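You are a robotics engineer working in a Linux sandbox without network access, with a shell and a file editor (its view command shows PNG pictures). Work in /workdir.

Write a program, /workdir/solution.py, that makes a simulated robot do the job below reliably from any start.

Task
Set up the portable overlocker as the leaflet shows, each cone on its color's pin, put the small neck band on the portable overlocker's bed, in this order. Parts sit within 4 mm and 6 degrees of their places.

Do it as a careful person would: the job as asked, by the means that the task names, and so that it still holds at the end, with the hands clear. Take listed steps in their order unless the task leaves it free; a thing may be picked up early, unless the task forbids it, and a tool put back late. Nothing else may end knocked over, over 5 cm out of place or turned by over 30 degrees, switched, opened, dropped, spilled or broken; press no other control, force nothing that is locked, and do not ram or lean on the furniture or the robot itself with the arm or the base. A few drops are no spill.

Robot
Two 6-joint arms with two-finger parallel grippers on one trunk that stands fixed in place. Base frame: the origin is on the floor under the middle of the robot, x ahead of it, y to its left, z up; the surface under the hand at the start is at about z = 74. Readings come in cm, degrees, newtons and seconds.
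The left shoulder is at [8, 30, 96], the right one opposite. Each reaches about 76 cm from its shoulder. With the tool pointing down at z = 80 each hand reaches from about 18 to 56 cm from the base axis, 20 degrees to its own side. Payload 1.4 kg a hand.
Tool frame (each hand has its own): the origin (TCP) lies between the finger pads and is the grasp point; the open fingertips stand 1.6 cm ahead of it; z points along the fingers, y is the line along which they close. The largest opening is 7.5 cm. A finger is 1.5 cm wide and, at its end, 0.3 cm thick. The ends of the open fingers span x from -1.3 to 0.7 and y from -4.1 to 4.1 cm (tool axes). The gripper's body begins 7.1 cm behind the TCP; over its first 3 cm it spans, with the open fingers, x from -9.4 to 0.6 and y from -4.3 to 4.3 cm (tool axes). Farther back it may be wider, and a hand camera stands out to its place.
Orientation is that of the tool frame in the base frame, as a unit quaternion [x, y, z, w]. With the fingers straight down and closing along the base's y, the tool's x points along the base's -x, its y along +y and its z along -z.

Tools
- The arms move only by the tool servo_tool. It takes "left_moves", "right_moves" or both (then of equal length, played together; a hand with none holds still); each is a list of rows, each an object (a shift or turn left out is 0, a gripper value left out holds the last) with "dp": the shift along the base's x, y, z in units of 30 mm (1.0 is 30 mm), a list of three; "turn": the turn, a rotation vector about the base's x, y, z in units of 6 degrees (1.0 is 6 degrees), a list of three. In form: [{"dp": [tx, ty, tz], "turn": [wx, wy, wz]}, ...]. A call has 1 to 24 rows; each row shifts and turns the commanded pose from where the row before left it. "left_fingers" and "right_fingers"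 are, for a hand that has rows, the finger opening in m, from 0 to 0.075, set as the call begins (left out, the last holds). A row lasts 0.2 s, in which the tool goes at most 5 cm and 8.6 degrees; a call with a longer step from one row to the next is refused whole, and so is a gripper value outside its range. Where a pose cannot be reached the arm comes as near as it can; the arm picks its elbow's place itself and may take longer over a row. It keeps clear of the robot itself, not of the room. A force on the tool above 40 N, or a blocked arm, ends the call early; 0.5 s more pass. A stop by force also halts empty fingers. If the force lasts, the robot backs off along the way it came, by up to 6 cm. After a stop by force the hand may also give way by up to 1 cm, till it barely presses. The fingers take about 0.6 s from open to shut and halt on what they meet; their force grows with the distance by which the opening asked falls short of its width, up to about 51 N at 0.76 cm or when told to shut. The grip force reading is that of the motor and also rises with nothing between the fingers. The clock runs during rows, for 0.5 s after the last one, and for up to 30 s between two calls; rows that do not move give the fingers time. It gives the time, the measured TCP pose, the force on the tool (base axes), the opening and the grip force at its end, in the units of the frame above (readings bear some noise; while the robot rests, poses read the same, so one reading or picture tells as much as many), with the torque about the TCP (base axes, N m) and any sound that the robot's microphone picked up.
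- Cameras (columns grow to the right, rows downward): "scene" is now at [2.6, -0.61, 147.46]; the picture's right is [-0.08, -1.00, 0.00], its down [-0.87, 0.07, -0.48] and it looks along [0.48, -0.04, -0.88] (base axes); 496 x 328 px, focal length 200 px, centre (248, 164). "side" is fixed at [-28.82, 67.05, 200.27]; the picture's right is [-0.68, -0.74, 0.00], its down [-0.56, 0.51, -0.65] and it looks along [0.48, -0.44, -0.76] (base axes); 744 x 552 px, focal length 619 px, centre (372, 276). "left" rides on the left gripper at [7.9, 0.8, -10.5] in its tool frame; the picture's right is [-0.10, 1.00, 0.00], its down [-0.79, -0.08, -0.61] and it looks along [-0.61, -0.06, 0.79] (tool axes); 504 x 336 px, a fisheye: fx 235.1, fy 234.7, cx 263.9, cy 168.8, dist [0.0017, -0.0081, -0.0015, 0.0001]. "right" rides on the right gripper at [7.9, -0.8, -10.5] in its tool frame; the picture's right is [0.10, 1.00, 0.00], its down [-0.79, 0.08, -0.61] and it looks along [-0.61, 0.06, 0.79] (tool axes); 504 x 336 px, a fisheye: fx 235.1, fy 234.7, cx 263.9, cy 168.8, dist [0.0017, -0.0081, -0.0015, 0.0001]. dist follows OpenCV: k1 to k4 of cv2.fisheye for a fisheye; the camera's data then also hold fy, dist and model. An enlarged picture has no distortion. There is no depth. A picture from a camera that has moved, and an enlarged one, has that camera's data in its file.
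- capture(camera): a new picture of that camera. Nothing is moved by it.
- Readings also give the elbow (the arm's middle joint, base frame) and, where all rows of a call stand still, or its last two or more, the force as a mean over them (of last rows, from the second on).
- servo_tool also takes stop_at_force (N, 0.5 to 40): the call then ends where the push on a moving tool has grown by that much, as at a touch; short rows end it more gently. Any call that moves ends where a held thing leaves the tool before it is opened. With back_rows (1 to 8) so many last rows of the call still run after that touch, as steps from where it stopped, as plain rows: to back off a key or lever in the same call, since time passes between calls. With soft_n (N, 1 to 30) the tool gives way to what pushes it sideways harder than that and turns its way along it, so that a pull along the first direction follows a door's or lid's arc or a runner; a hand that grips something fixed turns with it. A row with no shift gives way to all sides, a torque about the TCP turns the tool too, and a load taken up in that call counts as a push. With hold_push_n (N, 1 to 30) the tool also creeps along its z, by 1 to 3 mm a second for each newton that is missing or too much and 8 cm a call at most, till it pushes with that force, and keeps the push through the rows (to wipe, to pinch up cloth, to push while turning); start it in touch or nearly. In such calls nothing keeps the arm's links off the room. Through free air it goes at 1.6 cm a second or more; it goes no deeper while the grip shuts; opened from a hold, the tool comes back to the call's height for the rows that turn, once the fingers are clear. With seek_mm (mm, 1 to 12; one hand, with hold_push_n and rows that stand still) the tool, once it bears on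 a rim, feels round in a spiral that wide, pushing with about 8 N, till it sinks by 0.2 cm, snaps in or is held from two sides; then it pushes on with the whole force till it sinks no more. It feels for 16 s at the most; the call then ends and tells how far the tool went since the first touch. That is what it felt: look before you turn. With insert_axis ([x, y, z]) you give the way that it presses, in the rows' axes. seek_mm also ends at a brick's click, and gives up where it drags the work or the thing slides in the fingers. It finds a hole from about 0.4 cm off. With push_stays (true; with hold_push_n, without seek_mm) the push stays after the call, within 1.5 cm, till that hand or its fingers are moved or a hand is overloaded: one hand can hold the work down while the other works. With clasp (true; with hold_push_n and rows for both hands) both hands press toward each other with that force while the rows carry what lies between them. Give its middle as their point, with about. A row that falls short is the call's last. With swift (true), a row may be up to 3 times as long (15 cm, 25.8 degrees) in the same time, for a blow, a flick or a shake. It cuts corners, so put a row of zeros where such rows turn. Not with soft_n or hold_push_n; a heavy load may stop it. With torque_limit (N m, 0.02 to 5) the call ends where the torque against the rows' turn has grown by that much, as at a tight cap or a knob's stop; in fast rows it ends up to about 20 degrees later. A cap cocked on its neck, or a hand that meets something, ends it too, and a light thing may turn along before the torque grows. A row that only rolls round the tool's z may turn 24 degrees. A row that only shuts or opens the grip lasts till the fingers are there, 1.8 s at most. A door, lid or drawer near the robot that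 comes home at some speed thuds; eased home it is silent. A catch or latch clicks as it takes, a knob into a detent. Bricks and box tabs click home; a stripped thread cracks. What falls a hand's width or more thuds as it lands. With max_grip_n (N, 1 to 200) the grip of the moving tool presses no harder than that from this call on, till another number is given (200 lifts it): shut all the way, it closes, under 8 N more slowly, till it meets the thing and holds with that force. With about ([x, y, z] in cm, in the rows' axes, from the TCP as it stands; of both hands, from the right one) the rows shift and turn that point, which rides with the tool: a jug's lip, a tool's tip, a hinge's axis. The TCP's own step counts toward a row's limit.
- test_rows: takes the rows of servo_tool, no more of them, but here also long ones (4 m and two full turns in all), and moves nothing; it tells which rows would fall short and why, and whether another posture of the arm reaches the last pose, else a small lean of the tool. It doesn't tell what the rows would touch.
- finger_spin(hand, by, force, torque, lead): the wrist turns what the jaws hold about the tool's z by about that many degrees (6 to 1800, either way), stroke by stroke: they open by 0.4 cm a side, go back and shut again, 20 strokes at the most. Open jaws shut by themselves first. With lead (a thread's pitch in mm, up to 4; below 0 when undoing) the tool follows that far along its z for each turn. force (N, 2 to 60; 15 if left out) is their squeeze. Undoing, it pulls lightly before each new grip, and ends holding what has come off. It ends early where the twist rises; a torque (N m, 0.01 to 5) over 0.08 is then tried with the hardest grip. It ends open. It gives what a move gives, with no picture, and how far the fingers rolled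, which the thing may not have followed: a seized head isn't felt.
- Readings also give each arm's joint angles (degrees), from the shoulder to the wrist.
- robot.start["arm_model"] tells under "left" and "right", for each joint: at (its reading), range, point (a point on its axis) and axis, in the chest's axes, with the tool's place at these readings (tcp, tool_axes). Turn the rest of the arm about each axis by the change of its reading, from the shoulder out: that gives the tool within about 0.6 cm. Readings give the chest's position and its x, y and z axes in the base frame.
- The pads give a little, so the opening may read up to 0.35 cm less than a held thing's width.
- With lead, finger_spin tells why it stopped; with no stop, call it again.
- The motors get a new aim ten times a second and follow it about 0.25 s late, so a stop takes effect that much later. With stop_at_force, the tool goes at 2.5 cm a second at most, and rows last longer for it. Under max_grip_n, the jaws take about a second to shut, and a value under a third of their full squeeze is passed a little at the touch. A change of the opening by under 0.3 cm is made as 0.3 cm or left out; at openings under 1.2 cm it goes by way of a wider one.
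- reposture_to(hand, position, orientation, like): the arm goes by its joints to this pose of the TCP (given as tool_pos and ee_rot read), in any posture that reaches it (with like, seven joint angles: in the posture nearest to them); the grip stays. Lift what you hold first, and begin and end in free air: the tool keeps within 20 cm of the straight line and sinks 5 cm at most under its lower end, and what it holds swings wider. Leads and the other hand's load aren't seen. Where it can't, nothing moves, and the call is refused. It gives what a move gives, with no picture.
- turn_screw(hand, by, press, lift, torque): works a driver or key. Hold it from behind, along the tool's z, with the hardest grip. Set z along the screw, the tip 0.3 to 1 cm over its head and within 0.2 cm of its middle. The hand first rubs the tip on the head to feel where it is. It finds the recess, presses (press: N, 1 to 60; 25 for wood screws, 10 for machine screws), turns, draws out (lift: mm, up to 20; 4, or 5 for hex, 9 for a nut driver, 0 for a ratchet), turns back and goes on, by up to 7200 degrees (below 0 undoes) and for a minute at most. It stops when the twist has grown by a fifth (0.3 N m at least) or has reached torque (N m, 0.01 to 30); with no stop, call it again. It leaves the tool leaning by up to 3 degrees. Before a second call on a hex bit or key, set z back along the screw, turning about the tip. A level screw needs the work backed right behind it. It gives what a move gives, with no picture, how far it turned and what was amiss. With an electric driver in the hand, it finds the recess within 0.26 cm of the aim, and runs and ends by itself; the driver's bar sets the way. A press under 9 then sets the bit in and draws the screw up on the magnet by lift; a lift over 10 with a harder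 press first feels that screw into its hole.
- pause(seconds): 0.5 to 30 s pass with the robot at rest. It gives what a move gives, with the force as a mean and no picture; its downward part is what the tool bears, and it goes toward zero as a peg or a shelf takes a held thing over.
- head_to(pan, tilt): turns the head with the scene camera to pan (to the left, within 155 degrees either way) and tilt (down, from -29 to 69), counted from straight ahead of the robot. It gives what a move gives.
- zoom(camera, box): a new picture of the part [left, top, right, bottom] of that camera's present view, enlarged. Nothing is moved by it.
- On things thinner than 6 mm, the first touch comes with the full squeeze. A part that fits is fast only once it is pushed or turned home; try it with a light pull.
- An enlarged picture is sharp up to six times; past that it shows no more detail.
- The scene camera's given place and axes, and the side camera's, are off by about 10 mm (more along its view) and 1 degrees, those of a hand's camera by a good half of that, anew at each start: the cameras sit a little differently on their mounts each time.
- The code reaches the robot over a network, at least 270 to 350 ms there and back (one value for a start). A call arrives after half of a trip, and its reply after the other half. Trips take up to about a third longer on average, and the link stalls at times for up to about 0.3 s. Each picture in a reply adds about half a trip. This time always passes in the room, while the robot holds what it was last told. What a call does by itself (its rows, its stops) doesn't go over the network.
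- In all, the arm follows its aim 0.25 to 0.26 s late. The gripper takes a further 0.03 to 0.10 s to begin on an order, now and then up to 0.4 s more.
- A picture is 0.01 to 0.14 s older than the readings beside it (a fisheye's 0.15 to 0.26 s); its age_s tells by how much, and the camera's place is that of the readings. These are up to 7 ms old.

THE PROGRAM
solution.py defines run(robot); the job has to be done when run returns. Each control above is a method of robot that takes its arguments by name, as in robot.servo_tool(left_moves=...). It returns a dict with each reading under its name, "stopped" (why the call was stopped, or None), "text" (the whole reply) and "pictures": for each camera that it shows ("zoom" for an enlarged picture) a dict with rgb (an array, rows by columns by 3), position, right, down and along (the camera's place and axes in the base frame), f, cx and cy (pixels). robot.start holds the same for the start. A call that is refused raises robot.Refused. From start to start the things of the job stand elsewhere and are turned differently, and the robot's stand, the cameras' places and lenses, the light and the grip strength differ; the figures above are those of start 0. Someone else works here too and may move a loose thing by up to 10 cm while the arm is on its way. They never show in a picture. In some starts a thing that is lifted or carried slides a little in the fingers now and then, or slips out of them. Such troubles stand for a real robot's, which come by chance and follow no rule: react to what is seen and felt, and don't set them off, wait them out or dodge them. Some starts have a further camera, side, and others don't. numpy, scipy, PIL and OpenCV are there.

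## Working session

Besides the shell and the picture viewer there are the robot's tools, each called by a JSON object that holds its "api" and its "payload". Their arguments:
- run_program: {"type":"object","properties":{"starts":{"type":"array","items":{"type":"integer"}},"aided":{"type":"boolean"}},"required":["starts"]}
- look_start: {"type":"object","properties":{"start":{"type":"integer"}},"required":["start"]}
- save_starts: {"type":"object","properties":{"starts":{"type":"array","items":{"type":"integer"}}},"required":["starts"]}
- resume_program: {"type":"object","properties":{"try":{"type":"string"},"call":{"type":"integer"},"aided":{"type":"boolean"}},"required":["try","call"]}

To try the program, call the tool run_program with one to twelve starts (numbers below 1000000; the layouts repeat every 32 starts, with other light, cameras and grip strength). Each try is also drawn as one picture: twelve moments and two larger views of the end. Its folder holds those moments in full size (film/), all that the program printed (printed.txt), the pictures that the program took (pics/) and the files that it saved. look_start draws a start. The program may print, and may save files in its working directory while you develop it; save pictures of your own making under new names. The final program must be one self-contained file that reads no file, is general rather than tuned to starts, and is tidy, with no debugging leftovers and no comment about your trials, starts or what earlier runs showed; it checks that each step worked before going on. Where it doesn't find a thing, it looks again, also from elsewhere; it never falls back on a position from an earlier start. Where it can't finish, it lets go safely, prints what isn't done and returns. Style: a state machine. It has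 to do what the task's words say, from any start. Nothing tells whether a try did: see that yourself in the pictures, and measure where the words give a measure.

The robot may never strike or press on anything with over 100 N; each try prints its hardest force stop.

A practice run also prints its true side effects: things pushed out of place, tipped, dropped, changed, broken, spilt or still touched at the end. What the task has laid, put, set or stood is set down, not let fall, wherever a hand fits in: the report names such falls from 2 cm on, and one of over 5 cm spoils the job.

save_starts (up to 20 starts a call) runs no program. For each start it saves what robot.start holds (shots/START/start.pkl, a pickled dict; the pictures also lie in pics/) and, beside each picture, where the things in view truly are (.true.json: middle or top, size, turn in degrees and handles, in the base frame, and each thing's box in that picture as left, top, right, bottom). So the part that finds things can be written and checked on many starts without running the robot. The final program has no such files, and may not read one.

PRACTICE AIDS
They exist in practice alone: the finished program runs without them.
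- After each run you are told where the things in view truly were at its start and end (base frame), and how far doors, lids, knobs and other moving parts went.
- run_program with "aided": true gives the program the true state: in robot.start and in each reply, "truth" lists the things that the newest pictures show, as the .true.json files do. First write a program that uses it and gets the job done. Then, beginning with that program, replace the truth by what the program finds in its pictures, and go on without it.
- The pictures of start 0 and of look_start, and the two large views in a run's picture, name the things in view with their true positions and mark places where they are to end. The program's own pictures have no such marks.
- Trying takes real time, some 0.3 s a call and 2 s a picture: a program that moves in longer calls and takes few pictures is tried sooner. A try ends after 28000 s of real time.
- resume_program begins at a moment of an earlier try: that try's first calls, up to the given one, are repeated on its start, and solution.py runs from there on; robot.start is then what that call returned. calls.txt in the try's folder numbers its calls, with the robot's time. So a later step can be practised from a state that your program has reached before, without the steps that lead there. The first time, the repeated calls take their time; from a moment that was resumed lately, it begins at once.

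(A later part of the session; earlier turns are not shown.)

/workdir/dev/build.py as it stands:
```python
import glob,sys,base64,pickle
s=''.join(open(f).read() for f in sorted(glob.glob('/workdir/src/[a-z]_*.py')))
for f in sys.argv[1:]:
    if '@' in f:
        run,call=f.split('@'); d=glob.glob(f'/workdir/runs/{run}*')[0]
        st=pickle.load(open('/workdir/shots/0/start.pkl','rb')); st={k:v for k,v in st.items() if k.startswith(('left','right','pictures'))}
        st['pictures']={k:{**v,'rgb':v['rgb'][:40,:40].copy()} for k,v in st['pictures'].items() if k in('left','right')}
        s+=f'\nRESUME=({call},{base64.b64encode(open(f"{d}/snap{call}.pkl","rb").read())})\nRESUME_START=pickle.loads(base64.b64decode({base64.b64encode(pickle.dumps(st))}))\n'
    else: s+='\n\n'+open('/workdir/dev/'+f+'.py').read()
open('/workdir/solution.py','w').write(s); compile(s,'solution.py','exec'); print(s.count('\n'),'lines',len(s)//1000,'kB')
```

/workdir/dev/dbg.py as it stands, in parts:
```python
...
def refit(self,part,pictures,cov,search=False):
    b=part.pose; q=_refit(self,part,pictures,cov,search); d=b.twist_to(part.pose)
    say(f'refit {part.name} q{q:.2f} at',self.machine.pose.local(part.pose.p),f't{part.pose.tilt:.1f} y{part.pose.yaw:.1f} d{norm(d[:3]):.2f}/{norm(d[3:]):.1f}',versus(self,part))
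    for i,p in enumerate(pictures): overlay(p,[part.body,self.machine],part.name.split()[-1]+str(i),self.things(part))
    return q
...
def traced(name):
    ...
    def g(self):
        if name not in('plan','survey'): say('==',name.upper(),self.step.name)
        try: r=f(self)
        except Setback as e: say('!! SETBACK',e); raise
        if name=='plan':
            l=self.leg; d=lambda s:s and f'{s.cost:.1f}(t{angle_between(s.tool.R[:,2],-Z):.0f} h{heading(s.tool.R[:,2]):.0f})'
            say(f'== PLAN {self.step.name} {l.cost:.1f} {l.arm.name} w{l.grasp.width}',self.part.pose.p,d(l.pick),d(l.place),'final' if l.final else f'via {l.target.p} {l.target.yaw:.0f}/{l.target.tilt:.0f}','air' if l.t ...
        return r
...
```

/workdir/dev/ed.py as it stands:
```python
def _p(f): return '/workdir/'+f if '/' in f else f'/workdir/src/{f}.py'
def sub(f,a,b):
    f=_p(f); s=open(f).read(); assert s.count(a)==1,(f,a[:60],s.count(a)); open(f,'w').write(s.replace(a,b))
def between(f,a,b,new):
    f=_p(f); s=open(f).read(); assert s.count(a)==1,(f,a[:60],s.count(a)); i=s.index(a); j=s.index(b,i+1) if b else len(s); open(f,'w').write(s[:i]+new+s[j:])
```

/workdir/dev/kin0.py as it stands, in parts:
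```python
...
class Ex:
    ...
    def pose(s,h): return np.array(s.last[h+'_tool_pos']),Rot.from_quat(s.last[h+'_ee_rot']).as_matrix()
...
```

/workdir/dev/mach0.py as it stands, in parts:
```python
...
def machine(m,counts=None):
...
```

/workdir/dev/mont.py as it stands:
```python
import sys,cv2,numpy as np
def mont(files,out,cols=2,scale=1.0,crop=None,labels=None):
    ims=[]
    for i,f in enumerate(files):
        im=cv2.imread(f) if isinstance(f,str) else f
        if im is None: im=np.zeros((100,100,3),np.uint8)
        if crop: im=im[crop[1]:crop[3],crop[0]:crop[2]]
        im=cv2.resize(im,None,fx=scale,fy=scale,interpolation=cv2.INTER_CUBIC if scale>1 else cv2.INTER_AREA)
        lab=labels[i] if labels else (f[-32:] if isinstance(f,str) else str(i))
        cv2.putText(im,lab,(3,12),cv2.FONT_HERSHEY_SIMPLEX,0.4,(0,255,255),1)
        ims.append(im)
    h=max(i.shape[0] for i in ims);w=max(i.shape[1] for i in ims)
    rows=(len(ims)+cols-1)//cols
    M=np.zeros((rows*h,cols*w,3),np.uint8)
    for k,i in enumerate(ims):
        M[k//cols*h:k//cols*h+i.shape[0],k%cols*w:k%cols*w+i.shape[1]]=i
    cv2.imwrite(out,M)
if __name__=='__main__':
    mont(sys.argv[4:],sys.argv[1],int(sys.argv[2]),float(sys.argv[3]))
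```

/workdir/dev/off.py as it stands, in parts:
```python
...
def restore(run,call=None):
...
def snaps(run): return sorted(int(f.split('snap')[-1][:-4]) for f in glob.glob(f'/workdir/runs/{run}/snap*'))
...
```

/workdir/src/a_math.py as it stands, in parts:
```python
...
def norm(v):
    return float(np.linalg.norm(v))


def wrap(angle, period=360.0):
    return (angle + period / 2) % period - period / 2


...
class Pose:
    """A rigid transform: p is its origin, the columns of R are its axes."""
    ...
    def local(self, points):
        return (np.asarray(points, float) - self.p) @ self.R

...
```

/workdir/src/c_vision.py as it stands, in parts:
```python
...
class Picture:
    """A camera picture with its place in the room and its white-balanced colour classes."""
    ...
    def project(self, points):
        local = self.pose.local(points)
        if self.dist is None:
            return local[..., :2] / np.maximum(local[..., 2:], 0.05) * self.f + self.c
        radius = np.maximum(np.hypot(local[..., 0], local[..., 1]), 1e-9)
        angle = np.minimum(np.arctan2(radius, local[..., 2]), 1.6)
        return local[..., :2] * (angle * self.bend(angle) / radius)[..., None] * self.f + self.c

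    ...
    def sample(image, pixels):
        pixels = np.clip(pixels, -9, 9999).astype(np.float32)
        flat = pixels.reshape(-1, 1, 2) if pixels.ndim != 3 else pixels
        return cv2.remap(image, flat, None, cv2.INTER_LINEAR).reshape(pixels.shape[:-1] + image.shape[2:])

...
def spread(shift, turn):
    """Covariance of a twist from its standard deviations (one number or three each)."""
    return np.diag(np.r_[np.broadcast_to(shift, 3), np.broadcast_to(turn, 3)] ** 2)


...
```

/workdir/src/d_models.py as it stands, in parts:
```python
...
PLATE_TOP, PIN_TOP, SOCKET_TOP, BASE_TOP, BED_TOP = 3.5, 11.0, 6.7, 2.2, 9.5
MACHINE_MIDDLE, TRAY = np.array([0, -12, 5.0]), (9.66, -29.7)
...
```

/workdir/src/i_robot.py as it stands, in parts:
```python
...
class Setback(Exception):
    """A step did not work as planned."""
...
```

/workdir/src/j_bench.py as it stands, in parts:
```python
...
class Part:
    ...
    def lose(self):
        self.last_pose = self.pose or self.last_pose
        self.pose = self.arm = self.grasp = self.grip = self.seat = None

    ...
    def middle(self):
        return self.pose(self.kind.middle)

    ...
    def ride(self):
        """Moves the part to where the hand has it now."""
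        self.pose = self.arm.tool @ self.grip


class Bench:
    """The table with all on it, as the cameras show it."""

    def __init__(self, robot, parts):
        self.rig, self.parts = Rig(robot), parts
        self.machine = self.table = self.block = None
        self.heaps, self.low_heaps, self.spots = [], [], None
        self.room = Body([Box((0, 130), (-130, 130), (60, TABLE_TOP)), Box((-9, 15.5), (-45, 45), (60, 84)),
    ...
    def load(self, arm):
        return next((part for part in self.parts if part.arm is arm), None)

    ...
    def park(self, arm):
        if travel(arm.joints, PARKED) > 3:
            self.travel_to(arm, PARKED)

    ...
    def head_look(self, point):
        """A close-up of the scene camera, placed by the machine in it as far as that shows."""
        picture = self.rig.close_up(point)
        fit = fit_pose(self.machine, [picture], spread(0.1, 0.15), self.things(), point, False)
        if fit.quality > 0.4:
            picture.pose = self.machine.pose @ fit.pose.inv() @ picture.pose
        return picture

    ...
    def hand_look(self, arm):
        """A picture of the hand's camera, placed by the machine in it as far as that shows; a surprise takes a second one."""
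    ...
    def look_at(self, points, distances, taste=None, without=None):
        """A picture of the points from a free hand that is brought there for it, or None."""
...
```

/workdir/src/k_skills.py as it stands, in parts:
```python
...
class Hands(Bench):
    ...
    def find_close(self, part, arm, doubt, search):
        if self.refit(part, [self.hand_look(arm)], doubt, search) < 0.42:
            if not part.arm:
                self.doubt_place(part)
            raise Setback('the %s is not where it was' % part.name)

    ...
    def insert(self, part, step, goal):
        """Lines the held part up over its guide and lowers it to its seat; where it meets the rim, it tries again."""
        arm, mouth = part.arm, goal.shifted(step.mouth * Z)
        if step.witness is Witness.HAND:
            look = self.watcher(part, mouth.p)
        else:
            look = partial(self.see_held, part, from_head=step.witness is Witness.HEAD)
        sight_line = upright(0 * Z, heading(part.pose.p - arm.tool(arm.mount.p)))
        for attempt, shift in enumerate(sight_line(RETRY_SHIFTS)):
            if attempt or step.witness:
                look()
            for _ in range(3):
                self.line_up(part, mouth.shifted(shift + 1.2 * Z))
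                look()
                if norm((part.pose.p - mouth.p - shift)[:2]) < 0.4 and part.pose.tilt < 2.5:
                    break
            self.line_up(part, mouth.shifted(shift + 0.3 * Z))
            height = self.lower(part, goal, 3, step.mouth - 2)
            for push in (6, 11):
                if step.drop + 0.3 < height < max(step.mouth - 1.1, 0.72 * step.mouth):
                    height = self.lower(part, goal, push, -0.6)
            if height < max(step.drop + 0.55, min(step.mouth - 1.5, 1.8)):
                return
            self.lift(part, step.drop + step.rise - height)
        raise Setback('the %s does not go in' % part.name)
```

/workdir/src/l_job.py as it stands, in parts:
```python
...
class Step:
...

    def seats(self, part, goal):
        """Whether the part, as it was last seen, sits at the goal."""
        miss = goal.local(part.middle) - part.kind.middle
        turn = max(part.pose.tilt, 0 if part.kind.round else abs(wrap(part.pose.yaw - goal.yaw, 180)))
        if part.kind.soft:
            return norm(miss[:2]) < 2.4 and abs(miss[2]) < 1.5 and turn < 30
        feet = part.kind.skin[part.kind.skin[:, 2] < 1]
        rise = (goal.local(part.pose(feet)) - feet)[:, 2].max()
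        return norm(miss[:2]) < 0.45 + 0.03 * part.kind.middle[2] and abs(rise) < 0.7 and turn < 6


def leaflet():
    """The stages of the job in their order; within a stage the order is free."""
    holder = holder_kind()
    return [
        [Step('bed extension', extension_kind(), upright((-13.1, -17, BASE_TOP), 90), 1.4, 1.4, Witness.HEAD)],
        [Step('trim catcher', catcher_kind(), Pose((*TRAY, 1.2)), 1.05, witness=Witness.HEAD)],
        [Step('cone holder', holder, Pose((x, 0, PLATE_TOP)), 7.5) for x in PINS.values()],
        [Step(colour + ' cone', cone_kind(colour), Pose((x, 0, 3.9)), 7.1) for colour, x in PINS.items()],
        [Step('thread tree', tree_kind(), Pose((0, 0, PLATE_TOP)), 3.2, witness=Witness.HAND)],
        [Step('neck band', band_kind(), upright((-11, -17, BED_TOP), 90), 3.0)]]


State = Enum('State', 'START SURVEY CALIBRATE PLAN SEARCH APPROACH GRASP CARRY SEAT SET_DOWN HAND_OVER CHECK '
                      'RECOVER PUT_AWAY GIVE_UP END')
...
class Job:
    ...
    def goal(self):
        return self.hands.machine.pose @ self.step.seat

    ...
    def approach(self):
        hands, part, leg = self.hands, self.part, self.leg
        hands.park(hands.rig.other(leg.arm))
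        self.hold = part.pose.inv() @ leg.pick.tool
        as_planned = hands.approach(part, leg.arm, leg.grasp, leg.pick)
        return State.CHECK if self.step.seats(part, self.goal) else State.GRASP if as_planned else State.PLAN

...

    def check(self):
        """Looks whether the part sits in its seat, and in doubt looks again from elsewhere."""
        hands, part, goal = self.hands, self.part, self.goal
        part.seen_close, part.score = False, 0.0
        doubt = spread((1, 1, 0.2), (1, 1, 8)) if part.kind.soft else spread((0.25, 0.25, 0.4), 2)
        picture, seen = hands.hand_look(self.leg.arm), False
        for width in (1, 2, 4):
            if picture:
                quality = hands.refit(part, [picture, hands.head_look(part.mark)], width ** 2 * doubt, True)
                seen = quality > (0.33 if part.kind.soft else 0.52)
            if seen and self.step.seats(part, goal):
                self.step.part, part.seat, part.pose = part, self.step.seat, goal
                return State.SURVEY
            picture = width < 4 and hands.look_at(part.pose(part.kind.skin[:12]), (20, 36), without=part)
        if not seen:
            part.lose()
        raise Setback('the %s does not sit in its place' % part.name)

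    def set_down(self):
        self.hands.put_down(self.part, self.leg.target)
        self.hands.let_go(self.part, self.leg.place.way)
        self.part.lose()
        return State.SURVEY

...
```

```bash
cd /workdir && cat dev/lib.py | head -40; ls runs/032_start16/pics | tail -30 | tr '\n' ' '; sed -n 110,135p src/c_vision.py
```

```text
import glob,os
import resource; resource.setrlimit(resource.RLIMIT_AS,(3000<<20,3000<<20)); os.environ["OPENBLAS_NUM_THREADS"]="1"
for f in sorted(glob.glob('/workdir/src/[a-z]_*.py')): exec(compile(open(f).read(),f,'exec'))
import pickle,sys,time,json
sys.path.insert(0,'/workdir/dev')
from mont import mont
np.set_printoptions(suppress=True,precision=2,linewidth=170)
def draw(pic,bodies,scale=1,others=(),gamma=1,shade=True):
    im=(255*(pic.rgb[...,::-1]/255.)**gamma).astype(np.uint8)
    if shade: im[pic.free==0,1]=np.minimum(im[pic.free==0,1],235)+20
    im=cv2.resize(im,None,fx=scale,fy=scale,interpolation=cv2.INTER_CUBIC)
    for b in bodies:
        e=Edges(pic,b,[o for o in bodies if o is not b]+list(others),b.pose.p)
        for u,w in zip(e.pixels,e.crease):
            cv2.circle(im,tuple(np.round(((u+.5)*scale-.5)*8).astype(int)),7,(255,255,0) if w else (255,0,255),-1,cv2.LINE_AA,3)
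    return im
def load(f): return pickle.load(open(f,'rb'))
def first(d): return list(d['pictures'].values())[0]
def toolpose(d,h): return Pose(d[h+'_tool_pos'],Rotation.from_quat(d[h+'_ee_rot']).as_matrix())
708_zoom.json 708_zoom.png 709_zoom.json 709_zoom.png 710_zoom.json 710_zoom.png 711_zoom.json 711_zoom.png 712_zoom.json 712_zoom.png 716_left.json 716_left.png 718_left.json 718_left.png 720_left.json 720_left.png 724_scene.json 724_scene.png 725_zoom.json 725_zoom.png 726_zoom.json 726_zoom.png 727_zoom.json 727_zoom.png 728_zoom.json 728_zoom.png 729_zoom.json 729_zoom.png 730_zoom.json 730_zoom.png 
    @staticmethod
    def sample(image, pixels):
        pixels = np.clip(pixels, -9, 9999).astype(np.float32)
        flat = pixels.reshape(-1, 1, 2) if pixels.ndim != 3 else pixels
        return cv2.remap(image, flat, None, cv2.INTER_LINEAR).reshape(pixels.shape[:-1] + image.shape[2:])

    def shows(self, pixels):
        return self.sample(self.free, pixels) > 0 if len(pixels) else np.zeros(0, bool)

    def silhouette(self, body, margin=0):
        """A mask of the pixels that the body covers."""
        mask = np.zeros_like(self.free)
        for piece in (piece for shape in body.solids for piece in shape.pieces):
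            points = body.pose(piece)
            points = points[self.pose.local(points)[:, 2] > 0.5]
            if len(points) > 2:
                hull = cv2.convexHull((8 * np.clip(self.project(points), -4000, 4000)).round().astype(np.int32))
                cv2.fillConvexPoly(mask, hull, 1, shift=3)
        return cv2.dilate(mask, round_kernel(margin)) > 0


# --------------------------------------------------------------------------- fitting models to pictures

class Edges:
    """The outline samples of a body that a picture should show."""
```

```bash
cd /workdir && cat > tmp/tb.py <<'E'
__name__='x'
exec(open('/workdir/dev/off.py').read())
ims=[]
for d in sorted(glob.glob('runs/03[02]_start*')):
    run=d.split('/')[1]
    log=open(d+'/log.txt').read()
    if 'CHECK neck' not in log: continue
    job=restore(run,snaps(run)[-1]); h=job.hands; goal=h.machine.pose@job.steps[-1].seat
    files=sorted(glob.glob(d+'/pics/*_scene.json'),key=lambda f:int(os.path.basename(f).split('_')[0]))
    out=[]
    for f in (files[-3],files[-1]):
        data=json.load(open(f)); data['rgb']=cv2.imread(f[:-4]+'png')[...,::-1]
        pic=Picture(data); pic.pose=pic.given@h.rig.askew
        x,y=np.meshgrid(np.arange(-9,9.1,.25),np.arange(-6.5,4.6,.25))
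        pts=goal(np.dstack([x,y,0*x+.2]))
        shade=Picture.sample(pic.value,pic.project(pts))
        dark=shade<0.8*np.percentile(shade,90)
        out.append(f'{dark.sum()/16/113:.2f} ({x[dark].mean():.1f},{y[dark].mean():.1f}) band/white {np.percentile(shade,25)/np.percentile(shade,90):.2f}' if dark.any() else '0')
        ims.append(np.hstack([np.clip(shade*230,0,255).astype(np.uint8),255-255*dark.astype(np.uint8)]))
    print(run,out)
ims+= [ims[0]*0]*(-len(ims)%4)
cv2.imwrite('tmp/m.png',cv2.resize(np.vstack([np.hstack(ims[i:i+4]) for i in range(0,len(ims),4)]),None,fx=1.8,fy=1.8))
E
python tmp/tb.py
```

```text
030_start11 ['0.06 (1.0,-1.7) band/white 0.94', '0.95 (0.0,0.9) band/white 0.74']
030_start13 ['0.08 (0.5,-0.5) band/white 0.96', '0.76 (-0.4,-0.4) band/white 0.76']
030_start2 ['0.04 (4.0,-0.6) band/white 0.96', '0.97 (-0.3,-0.8) band/white 0.75']
030_start3 ['0.08 (-0.1,-0.6) band/white 0.97', '0.75 (0.7,-1.3) band/white 0.77']
030_start6 ['0.05 (-2.7,-0.6) band/white 0.96', '0.98 (-0.2,-1.8) band/white 0.70']
030_start7 ['0.02 (-3.3,-0.8) band/white 0.96', '0.97 (0.1,-0.5) band/white 0.75']
030_start8 ['1.01 (0.2,-1.9) band/white 0.70', '1.01 (0.2,-1.9) band/white 0.70']
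030_start9 ['0.04 (-0.4,-0.7) band/white 0.98', '0.84 (-0.2,-0.4) band/white 0.75']
032_start1 ['0.08 (0.0,-0.6) band/white 0.95', '0.91 (-0.0,-0.9) band/white 0.74']
032_start10 ['0.10 (-0.1,-0.5) band/white 0.96', '0.90 (-0.0,-0.4) band/white 0.76']
032_start14 ['0.05 (-4.2,-1.7) band/white 0.93', '0.91 (-0.6,0.3) band/white 0.73']
032_start15 ['0.08 (0.8,-1.1) band/white 0.95', '0.93 (-0.1,-1.6) band/white 0.74']
032_start16 ['0.06 (-0.8,-0.6) band/white 0.95', '0.94 (-0.7,-0.0) band/white 0.73']
032_start4 ['0.01 (-6.6,-0.6) band/white 0.94', '0.95 (0.2,0.2) band/white 0.74']
032_start5 ['0.09 (0.4,-0.5) band/white 0.94', '0.89 (1.0,1.4) band/white 0.73']
```

View /workdir/tmp/m.png

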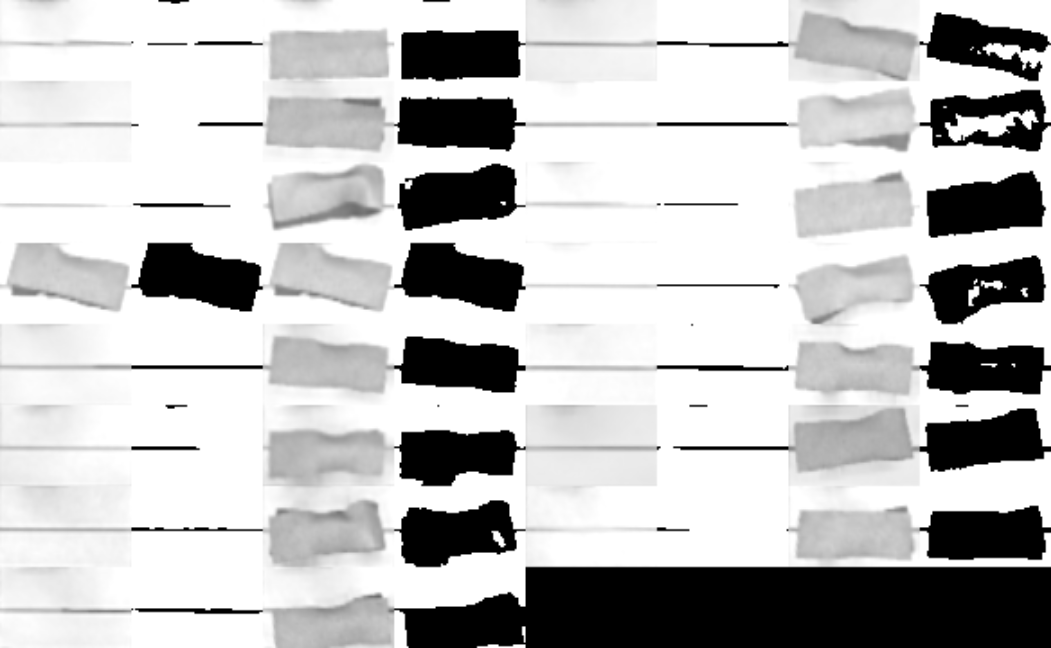

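```bash
cd /workdir && cat > tmp/e.py <<'E'
exec(open('/workdir/dev/ed.py').read())
between('l_job',"\n    def seats(self, part, goal):","\n\ndef leaflet","")
between('l_job',"    def check(self):","    def set_down(self):",'''    def check(self):
        """Looks whether the part is in its place; one that is not will be taken anew."""
        hands, part = self.hands, self.part
        part.seen_close, part.score = False, 0.0
        if not (hands.check_cloth(part, self.leg.arm) if part.kind.soft else hands.check_seat(part, self.leg.arm, self.goal)):
            raise Setback('the %s is not in its place' % part.name)
        self.step.part, part.seat, part.pose = part, self.step.seat, self.goal
        return State.SURVEY

''')
sub('l_job',"self.step.seats(part, self.goal)","part.sits_at(self.goal)")
sub('l_job',"Pose((*TRAY, 1.2))","Pose((9.74, -29.74, 1.2))")
sub('j_bench','''        self.pose = self.arm.tool @ self.grip
''','''        self.pose = self.arm.tool @ self.grip

    def sits_at(self, goal):
        """Whether the part, as it was last seen, is at the goal with all its feet down."""
        kind = self.kind
        miss, feet = goal.local(self.middle) - kind.middle, kind.skin[kind.skin[:, 2] < 1]
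        turn = max(self.pose.tilt, 0 if kind.round else abs(wrap(self.pose.yaw - goal.yaw, 180)))
        rises = (goal.local(self.pose(feet)) - feet)[:, 2]
        return norm(miss[:2]) < 0.45 + 0.03 * kind.middle[2] and turn < 6 and max(abs(rises.max()), np.ptp(rises)) < 0.67
''')
sub('k_skills',"max(step.mouth - 1.1, 0.72 * step.mouth)","step.mouth - 0.9")
sub('k_skills',"step.drop + 0.55, min","step.drop + 0.42, min")
open('/workdir/src/k_skills.py','a').write('''
    def check_seat(self, part, arm, goal):
        """Whether the part is seen to sit at the goal; in doubt it is looked at again from elsewhere."""
        picture, seen = self.hand_look(arm), False
        for width in (1, 2, 4):
            if picture:
                doubt = width ** 2 * spread((0.25, 0.25, 0.4), 2)
                seen = self.refit(part, [picture, self.head_look(part.mark)], doubt, True) > 0.52
            if seen and part.sits_at(goal):
                return True
            picture = width < 4 and self.look_at(part.pose(part.kind.skin[:12]), (20, 36), without=part)
        if not seen:
            part.lose()
        return False

    def check_cloth(self, part, arm):
        """Whether the cloth lies on the bed, where it makes a patch of its size that is darker than the white top."""
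        self.park(arm)
        x, y = np.meshgrid(np.arange(-15.5, -4.4, 0.25), np.arange(-26, -7.9, 0.25))
        points = self.machine.pose(np.dstack([x, y, 0 * x + BED_TOP + 0.2]))
        picture = self.head_look(points.mean((0, 1)))
        shade = Picture.sample(picture.value, picture.project(points))
        area = (shade < 0.86 * np.percentile(shade, 90)).sum() * 0.25 ** 2
        if area < 0.68 * np.prod(np.ptp(part.kind.skin, axis=0)[:2]):
            part.lose()
        return part.pose is not None
''')
sub('k_skills',"if self.refit(part, [self.hand_look(arm)], doubt, search) < 0.42:","if self.refit(part, [self.hand_look(arm)], doubt, search) < (0.26 if part.kind.soft else 0.42):")
E
python tmp/e.py; sed -i "s/        if name=='plan':/        if name=='plan' and r is not State.SEARCH:/" dev/dbg.py
grep -h "lower F3" -B3 runs/03[02]*/log.txt | grep -A1 -E "refit bed" | grep lower | sed 's/.* h \([-0-9.]*\).*/\1/' | tr '\n' ' '; echo; grep -h -E "\[(3[34][0-9]|55[0-9]|56[0-9])\|" runs/032_start5/log.txt | sed 's/  */ /g' | cut -c1-170;  grep -h -B4 -A6 "SETBACK" runs/032_start1/log.txt runs/032_start10/log.txt | sed 's/  */ /g' | cut -c1-170
```

```text
1.04 1.28 1.17 1.45 1.49 0.50 1.45 0.97 1.34 1.36 1.34 1.41 0.94 1.17 1.23 1.18 1.37 1.38 1.24 0.99 
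[334|526|403] refit cone holder q0.93 at [-15.53 18.5 0.88] t0.1 y-0.0 d0.43/0.0 err [-0.02 0.1 0.08] true tilt 0 yaw 91.0
[334|526|403] == GRASP cone holder
[338|531|406] learn right q0.00 n8 
[338|531|406] refit cone holder q0.90 at [-15.53 18.49 0.83] t0.3 y-0.0 d0.05/0.4 err [-0.04 0.09 0.03] true tilt 0 yaw 91.0
[341|534|407] !! SETBACK the hand met something at the cone holder
[341|534|407] == RECOVER cone holder
[555|892|665] learn right q0.00 n9 
[555|892|665] refit thread tree q0.37 at [ 8.32 -54.28 0.53] t1.5 y0.5 d0.12/0.8 err [ 0.03 0.4 -0.27] true tilt 1 yaw 0.0
[555|892|665] !! SETBACK the thread tree is not where it was
[555|892|665] == RECOVER thread tree
[564|898|672] survey M [37.37 -1.12 74. ] 0.3 lost [] heaps 3
[564|898|702] == PLAN thread tree 4.6 right w1.4 [ 46.06 -55.88 74.7 ] 0.3(t50 h-0) 1.5(t50 h30) via [27. -8. 88.8] 30/0 air 
[564|898|702] == APPROACH thread tree
[567|929|710] learn right q0.00 n9 
[567|929|710] refit thread tree q0.76 at [ 8.49 -54.38 0.36] t1.8 y1.0 d0.56/0.9 err [ 0.11 0.36 -0.44] true tilt 1 yaw 0.0
[567|929|710] == GRASP thread tree
[367|588|432] refit cone holder q0.61 at [-17.29 27.37 0.11] t0.6 y-0.0 d0.24/0.5 err [-0.07 -0.03 0.11] true tilt 0 yaw -107.0
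[367|588|432] == GRASP cone holder
[369|592|433] learn left q0.00 n6 
[369|592|433] refit cone holder q0.20 at [-17.29 27.37 0.11] t0.6 y-0.0 d0.00/0.0 err [-0.07 -0.03 0.11] true tilt 0 yaw -107.0
[369|592|433] !! SETBACK the cone holder is not where it was
[369|592|433] == RECOVER cone holder
[378|599|443] survey M [37.46 -0.65 74. ] 0.1 lost [] heaps 3
[378|599|445] == PLAN cone holder 0.7 left w3.3 [20.09 26.56 74.3 ] 0.2(t10 h137) 0.3(t10 h-180) final 
[378|599|445] == APPROACH cone holder
[385|618|451] learn left q0.00 n0 
[385|618|452] refit cone holder q0.91 at [-17.51 27.65 0.18] t1.0 y-5.0 d0.47/1.0 err [-0.29 0.23 0.18] true tilt 0 yaw -107.0
--
[135|229|165] learn right q0.47 n85 [ 0.08 -0.03 0.03 -0.03 -0.06 -0.05]
[135|229|165] refit trim catcher q0.96 at [ 7.77 -49.05 0.91] t0.7 y1.5 d0.61/0.6 err [ 0.04 -0.34 0.11] true tilt 0 yaw 1.0
[135|229|165] == GRASP trim catcher
[137|232|167] refit trim catcher q0.13 at [ 7.77 -49.05 0.91] t0.7 y1.5 d0.00/0.0 err [-3.66 -5.14 0.11] true tilt 0 yaw 0.0
[137|232|167] !! SETBACK the trim catcher is not where it was
[137|232|167] == RECOVER trim catcher
[146|240|197] survey M [49.24 9.13 74. ] 0.3 lost [] heaps 3
[146|240|201] == PLAN trim catcher 0.5 right w0.25 [ 61.53 -35.09 73.97] 0.3(t21 h-0) 0.3(t20 h0) final 
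[146|240|201] == APPROACH trim catcher
[149|256|213] learn right q0.48 n91 [ 0.05 -0.03 0.03 -0.02 -0.11 0.01]
[149|256|216] refit trim catcher q0.81 at [ 11.51 -44.08 0.75] t2.3 y0.5 d0.99/2.9 err [ 0.1 -0.26 -0.05] true tilt 0 yaw 0.0
```

```bash
cd /workdir && grep -h -E "\[(32[5-9]|34[1-9]|35[0-9])\|" runs/032_start5/log.txt | sed 's/  */ /g' | cut -c1-170; sed -n 338,345p runs/032_start5/calls.txt | cut -c1-260; python dev/mont.py tmp/m.jpg 3 0.5 runs/032_start1/o0367_holder0.jpg runs/032_start1/o0369_holder0.jpg runs/032_start5/o0338_holder0.jpg runs/032_start5/o0555_tree0.jpg runs/032_start5/o0567_tree0.jpg runs/032_start5/o0334_holder0.jpg
```

```text
[325|507|395] survey M [37.37 -1.12 74. ] 0.3 lost [] heaps 3
[325|507|396] == PLAN cone holder 0.5 right w3.3 [21.88 17.28 74.47] 0.2(t10 h60) 0.2(t10 h60) final 
[325|507|396] == APPROACH cone holder
[341|534|407] !! SETBACK the hand met something at the cone holder
[341|534|407] == RECOVER cone holder
[351|543|416] survey M [37.37 -1.12 74. ] 0.3 lost [] heaps 3
[351|543|418] == PLAN cone holder 0.5 left w3.3 [21.73 17.28 74.83] 0.2(t0 h28) 0.3(t0 h0) final 
[351|543|418] == APPROACH cone holder
[354|555|421] refit cone holder q0.86 at [-15.43 18.43 0.78] t0.4 y-0.0 d0.13/0.6 err [ 0.07 0.04 -0.02] true tilt 0 yaw 91.0
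[354|555|421] == GRASP cone holder
[357|560|423] learn left q0.00 n9 
[357|560|423] refit cone holder q0.88 at [-15.4 18.54 0.75] t0.3 y-0.0 d0.12/0.3 err [ 0.1 0.14 -0.05] true tilt 0 yaw 91.0
338 531.1 s capture
339 532.5 s servo_tool
340 533.5 s servo_tool
341 534.5 s servo_tool
342 535.9 s servo_tool
343 539.5 s servo_tool
344 542.9 s servo_tool
345 543.2 s capture
```

View /workdir/tmp/m.jpg

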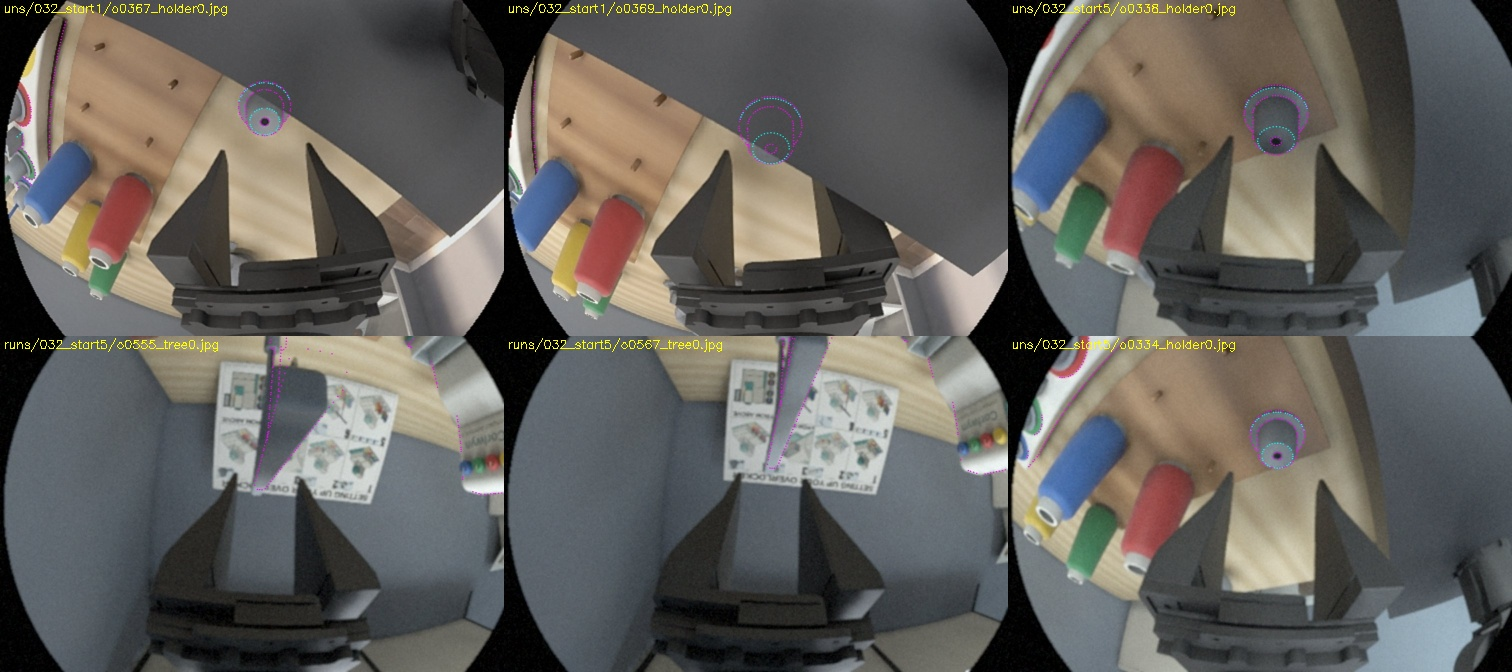

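```bash
cd /workdir && python dev/build.py dbg && python -c "import ast;ast.parse(open('solution.py').read())" && python -m pyflakes solution.py 2>&1 | head; df -h /workdir | tail -1; du -sh runs
```

```text
2632 lines 131 kB
python3.13: No module named pyflakes
/dev/vda        252G   22G   60G  27% /
20G	runs
```

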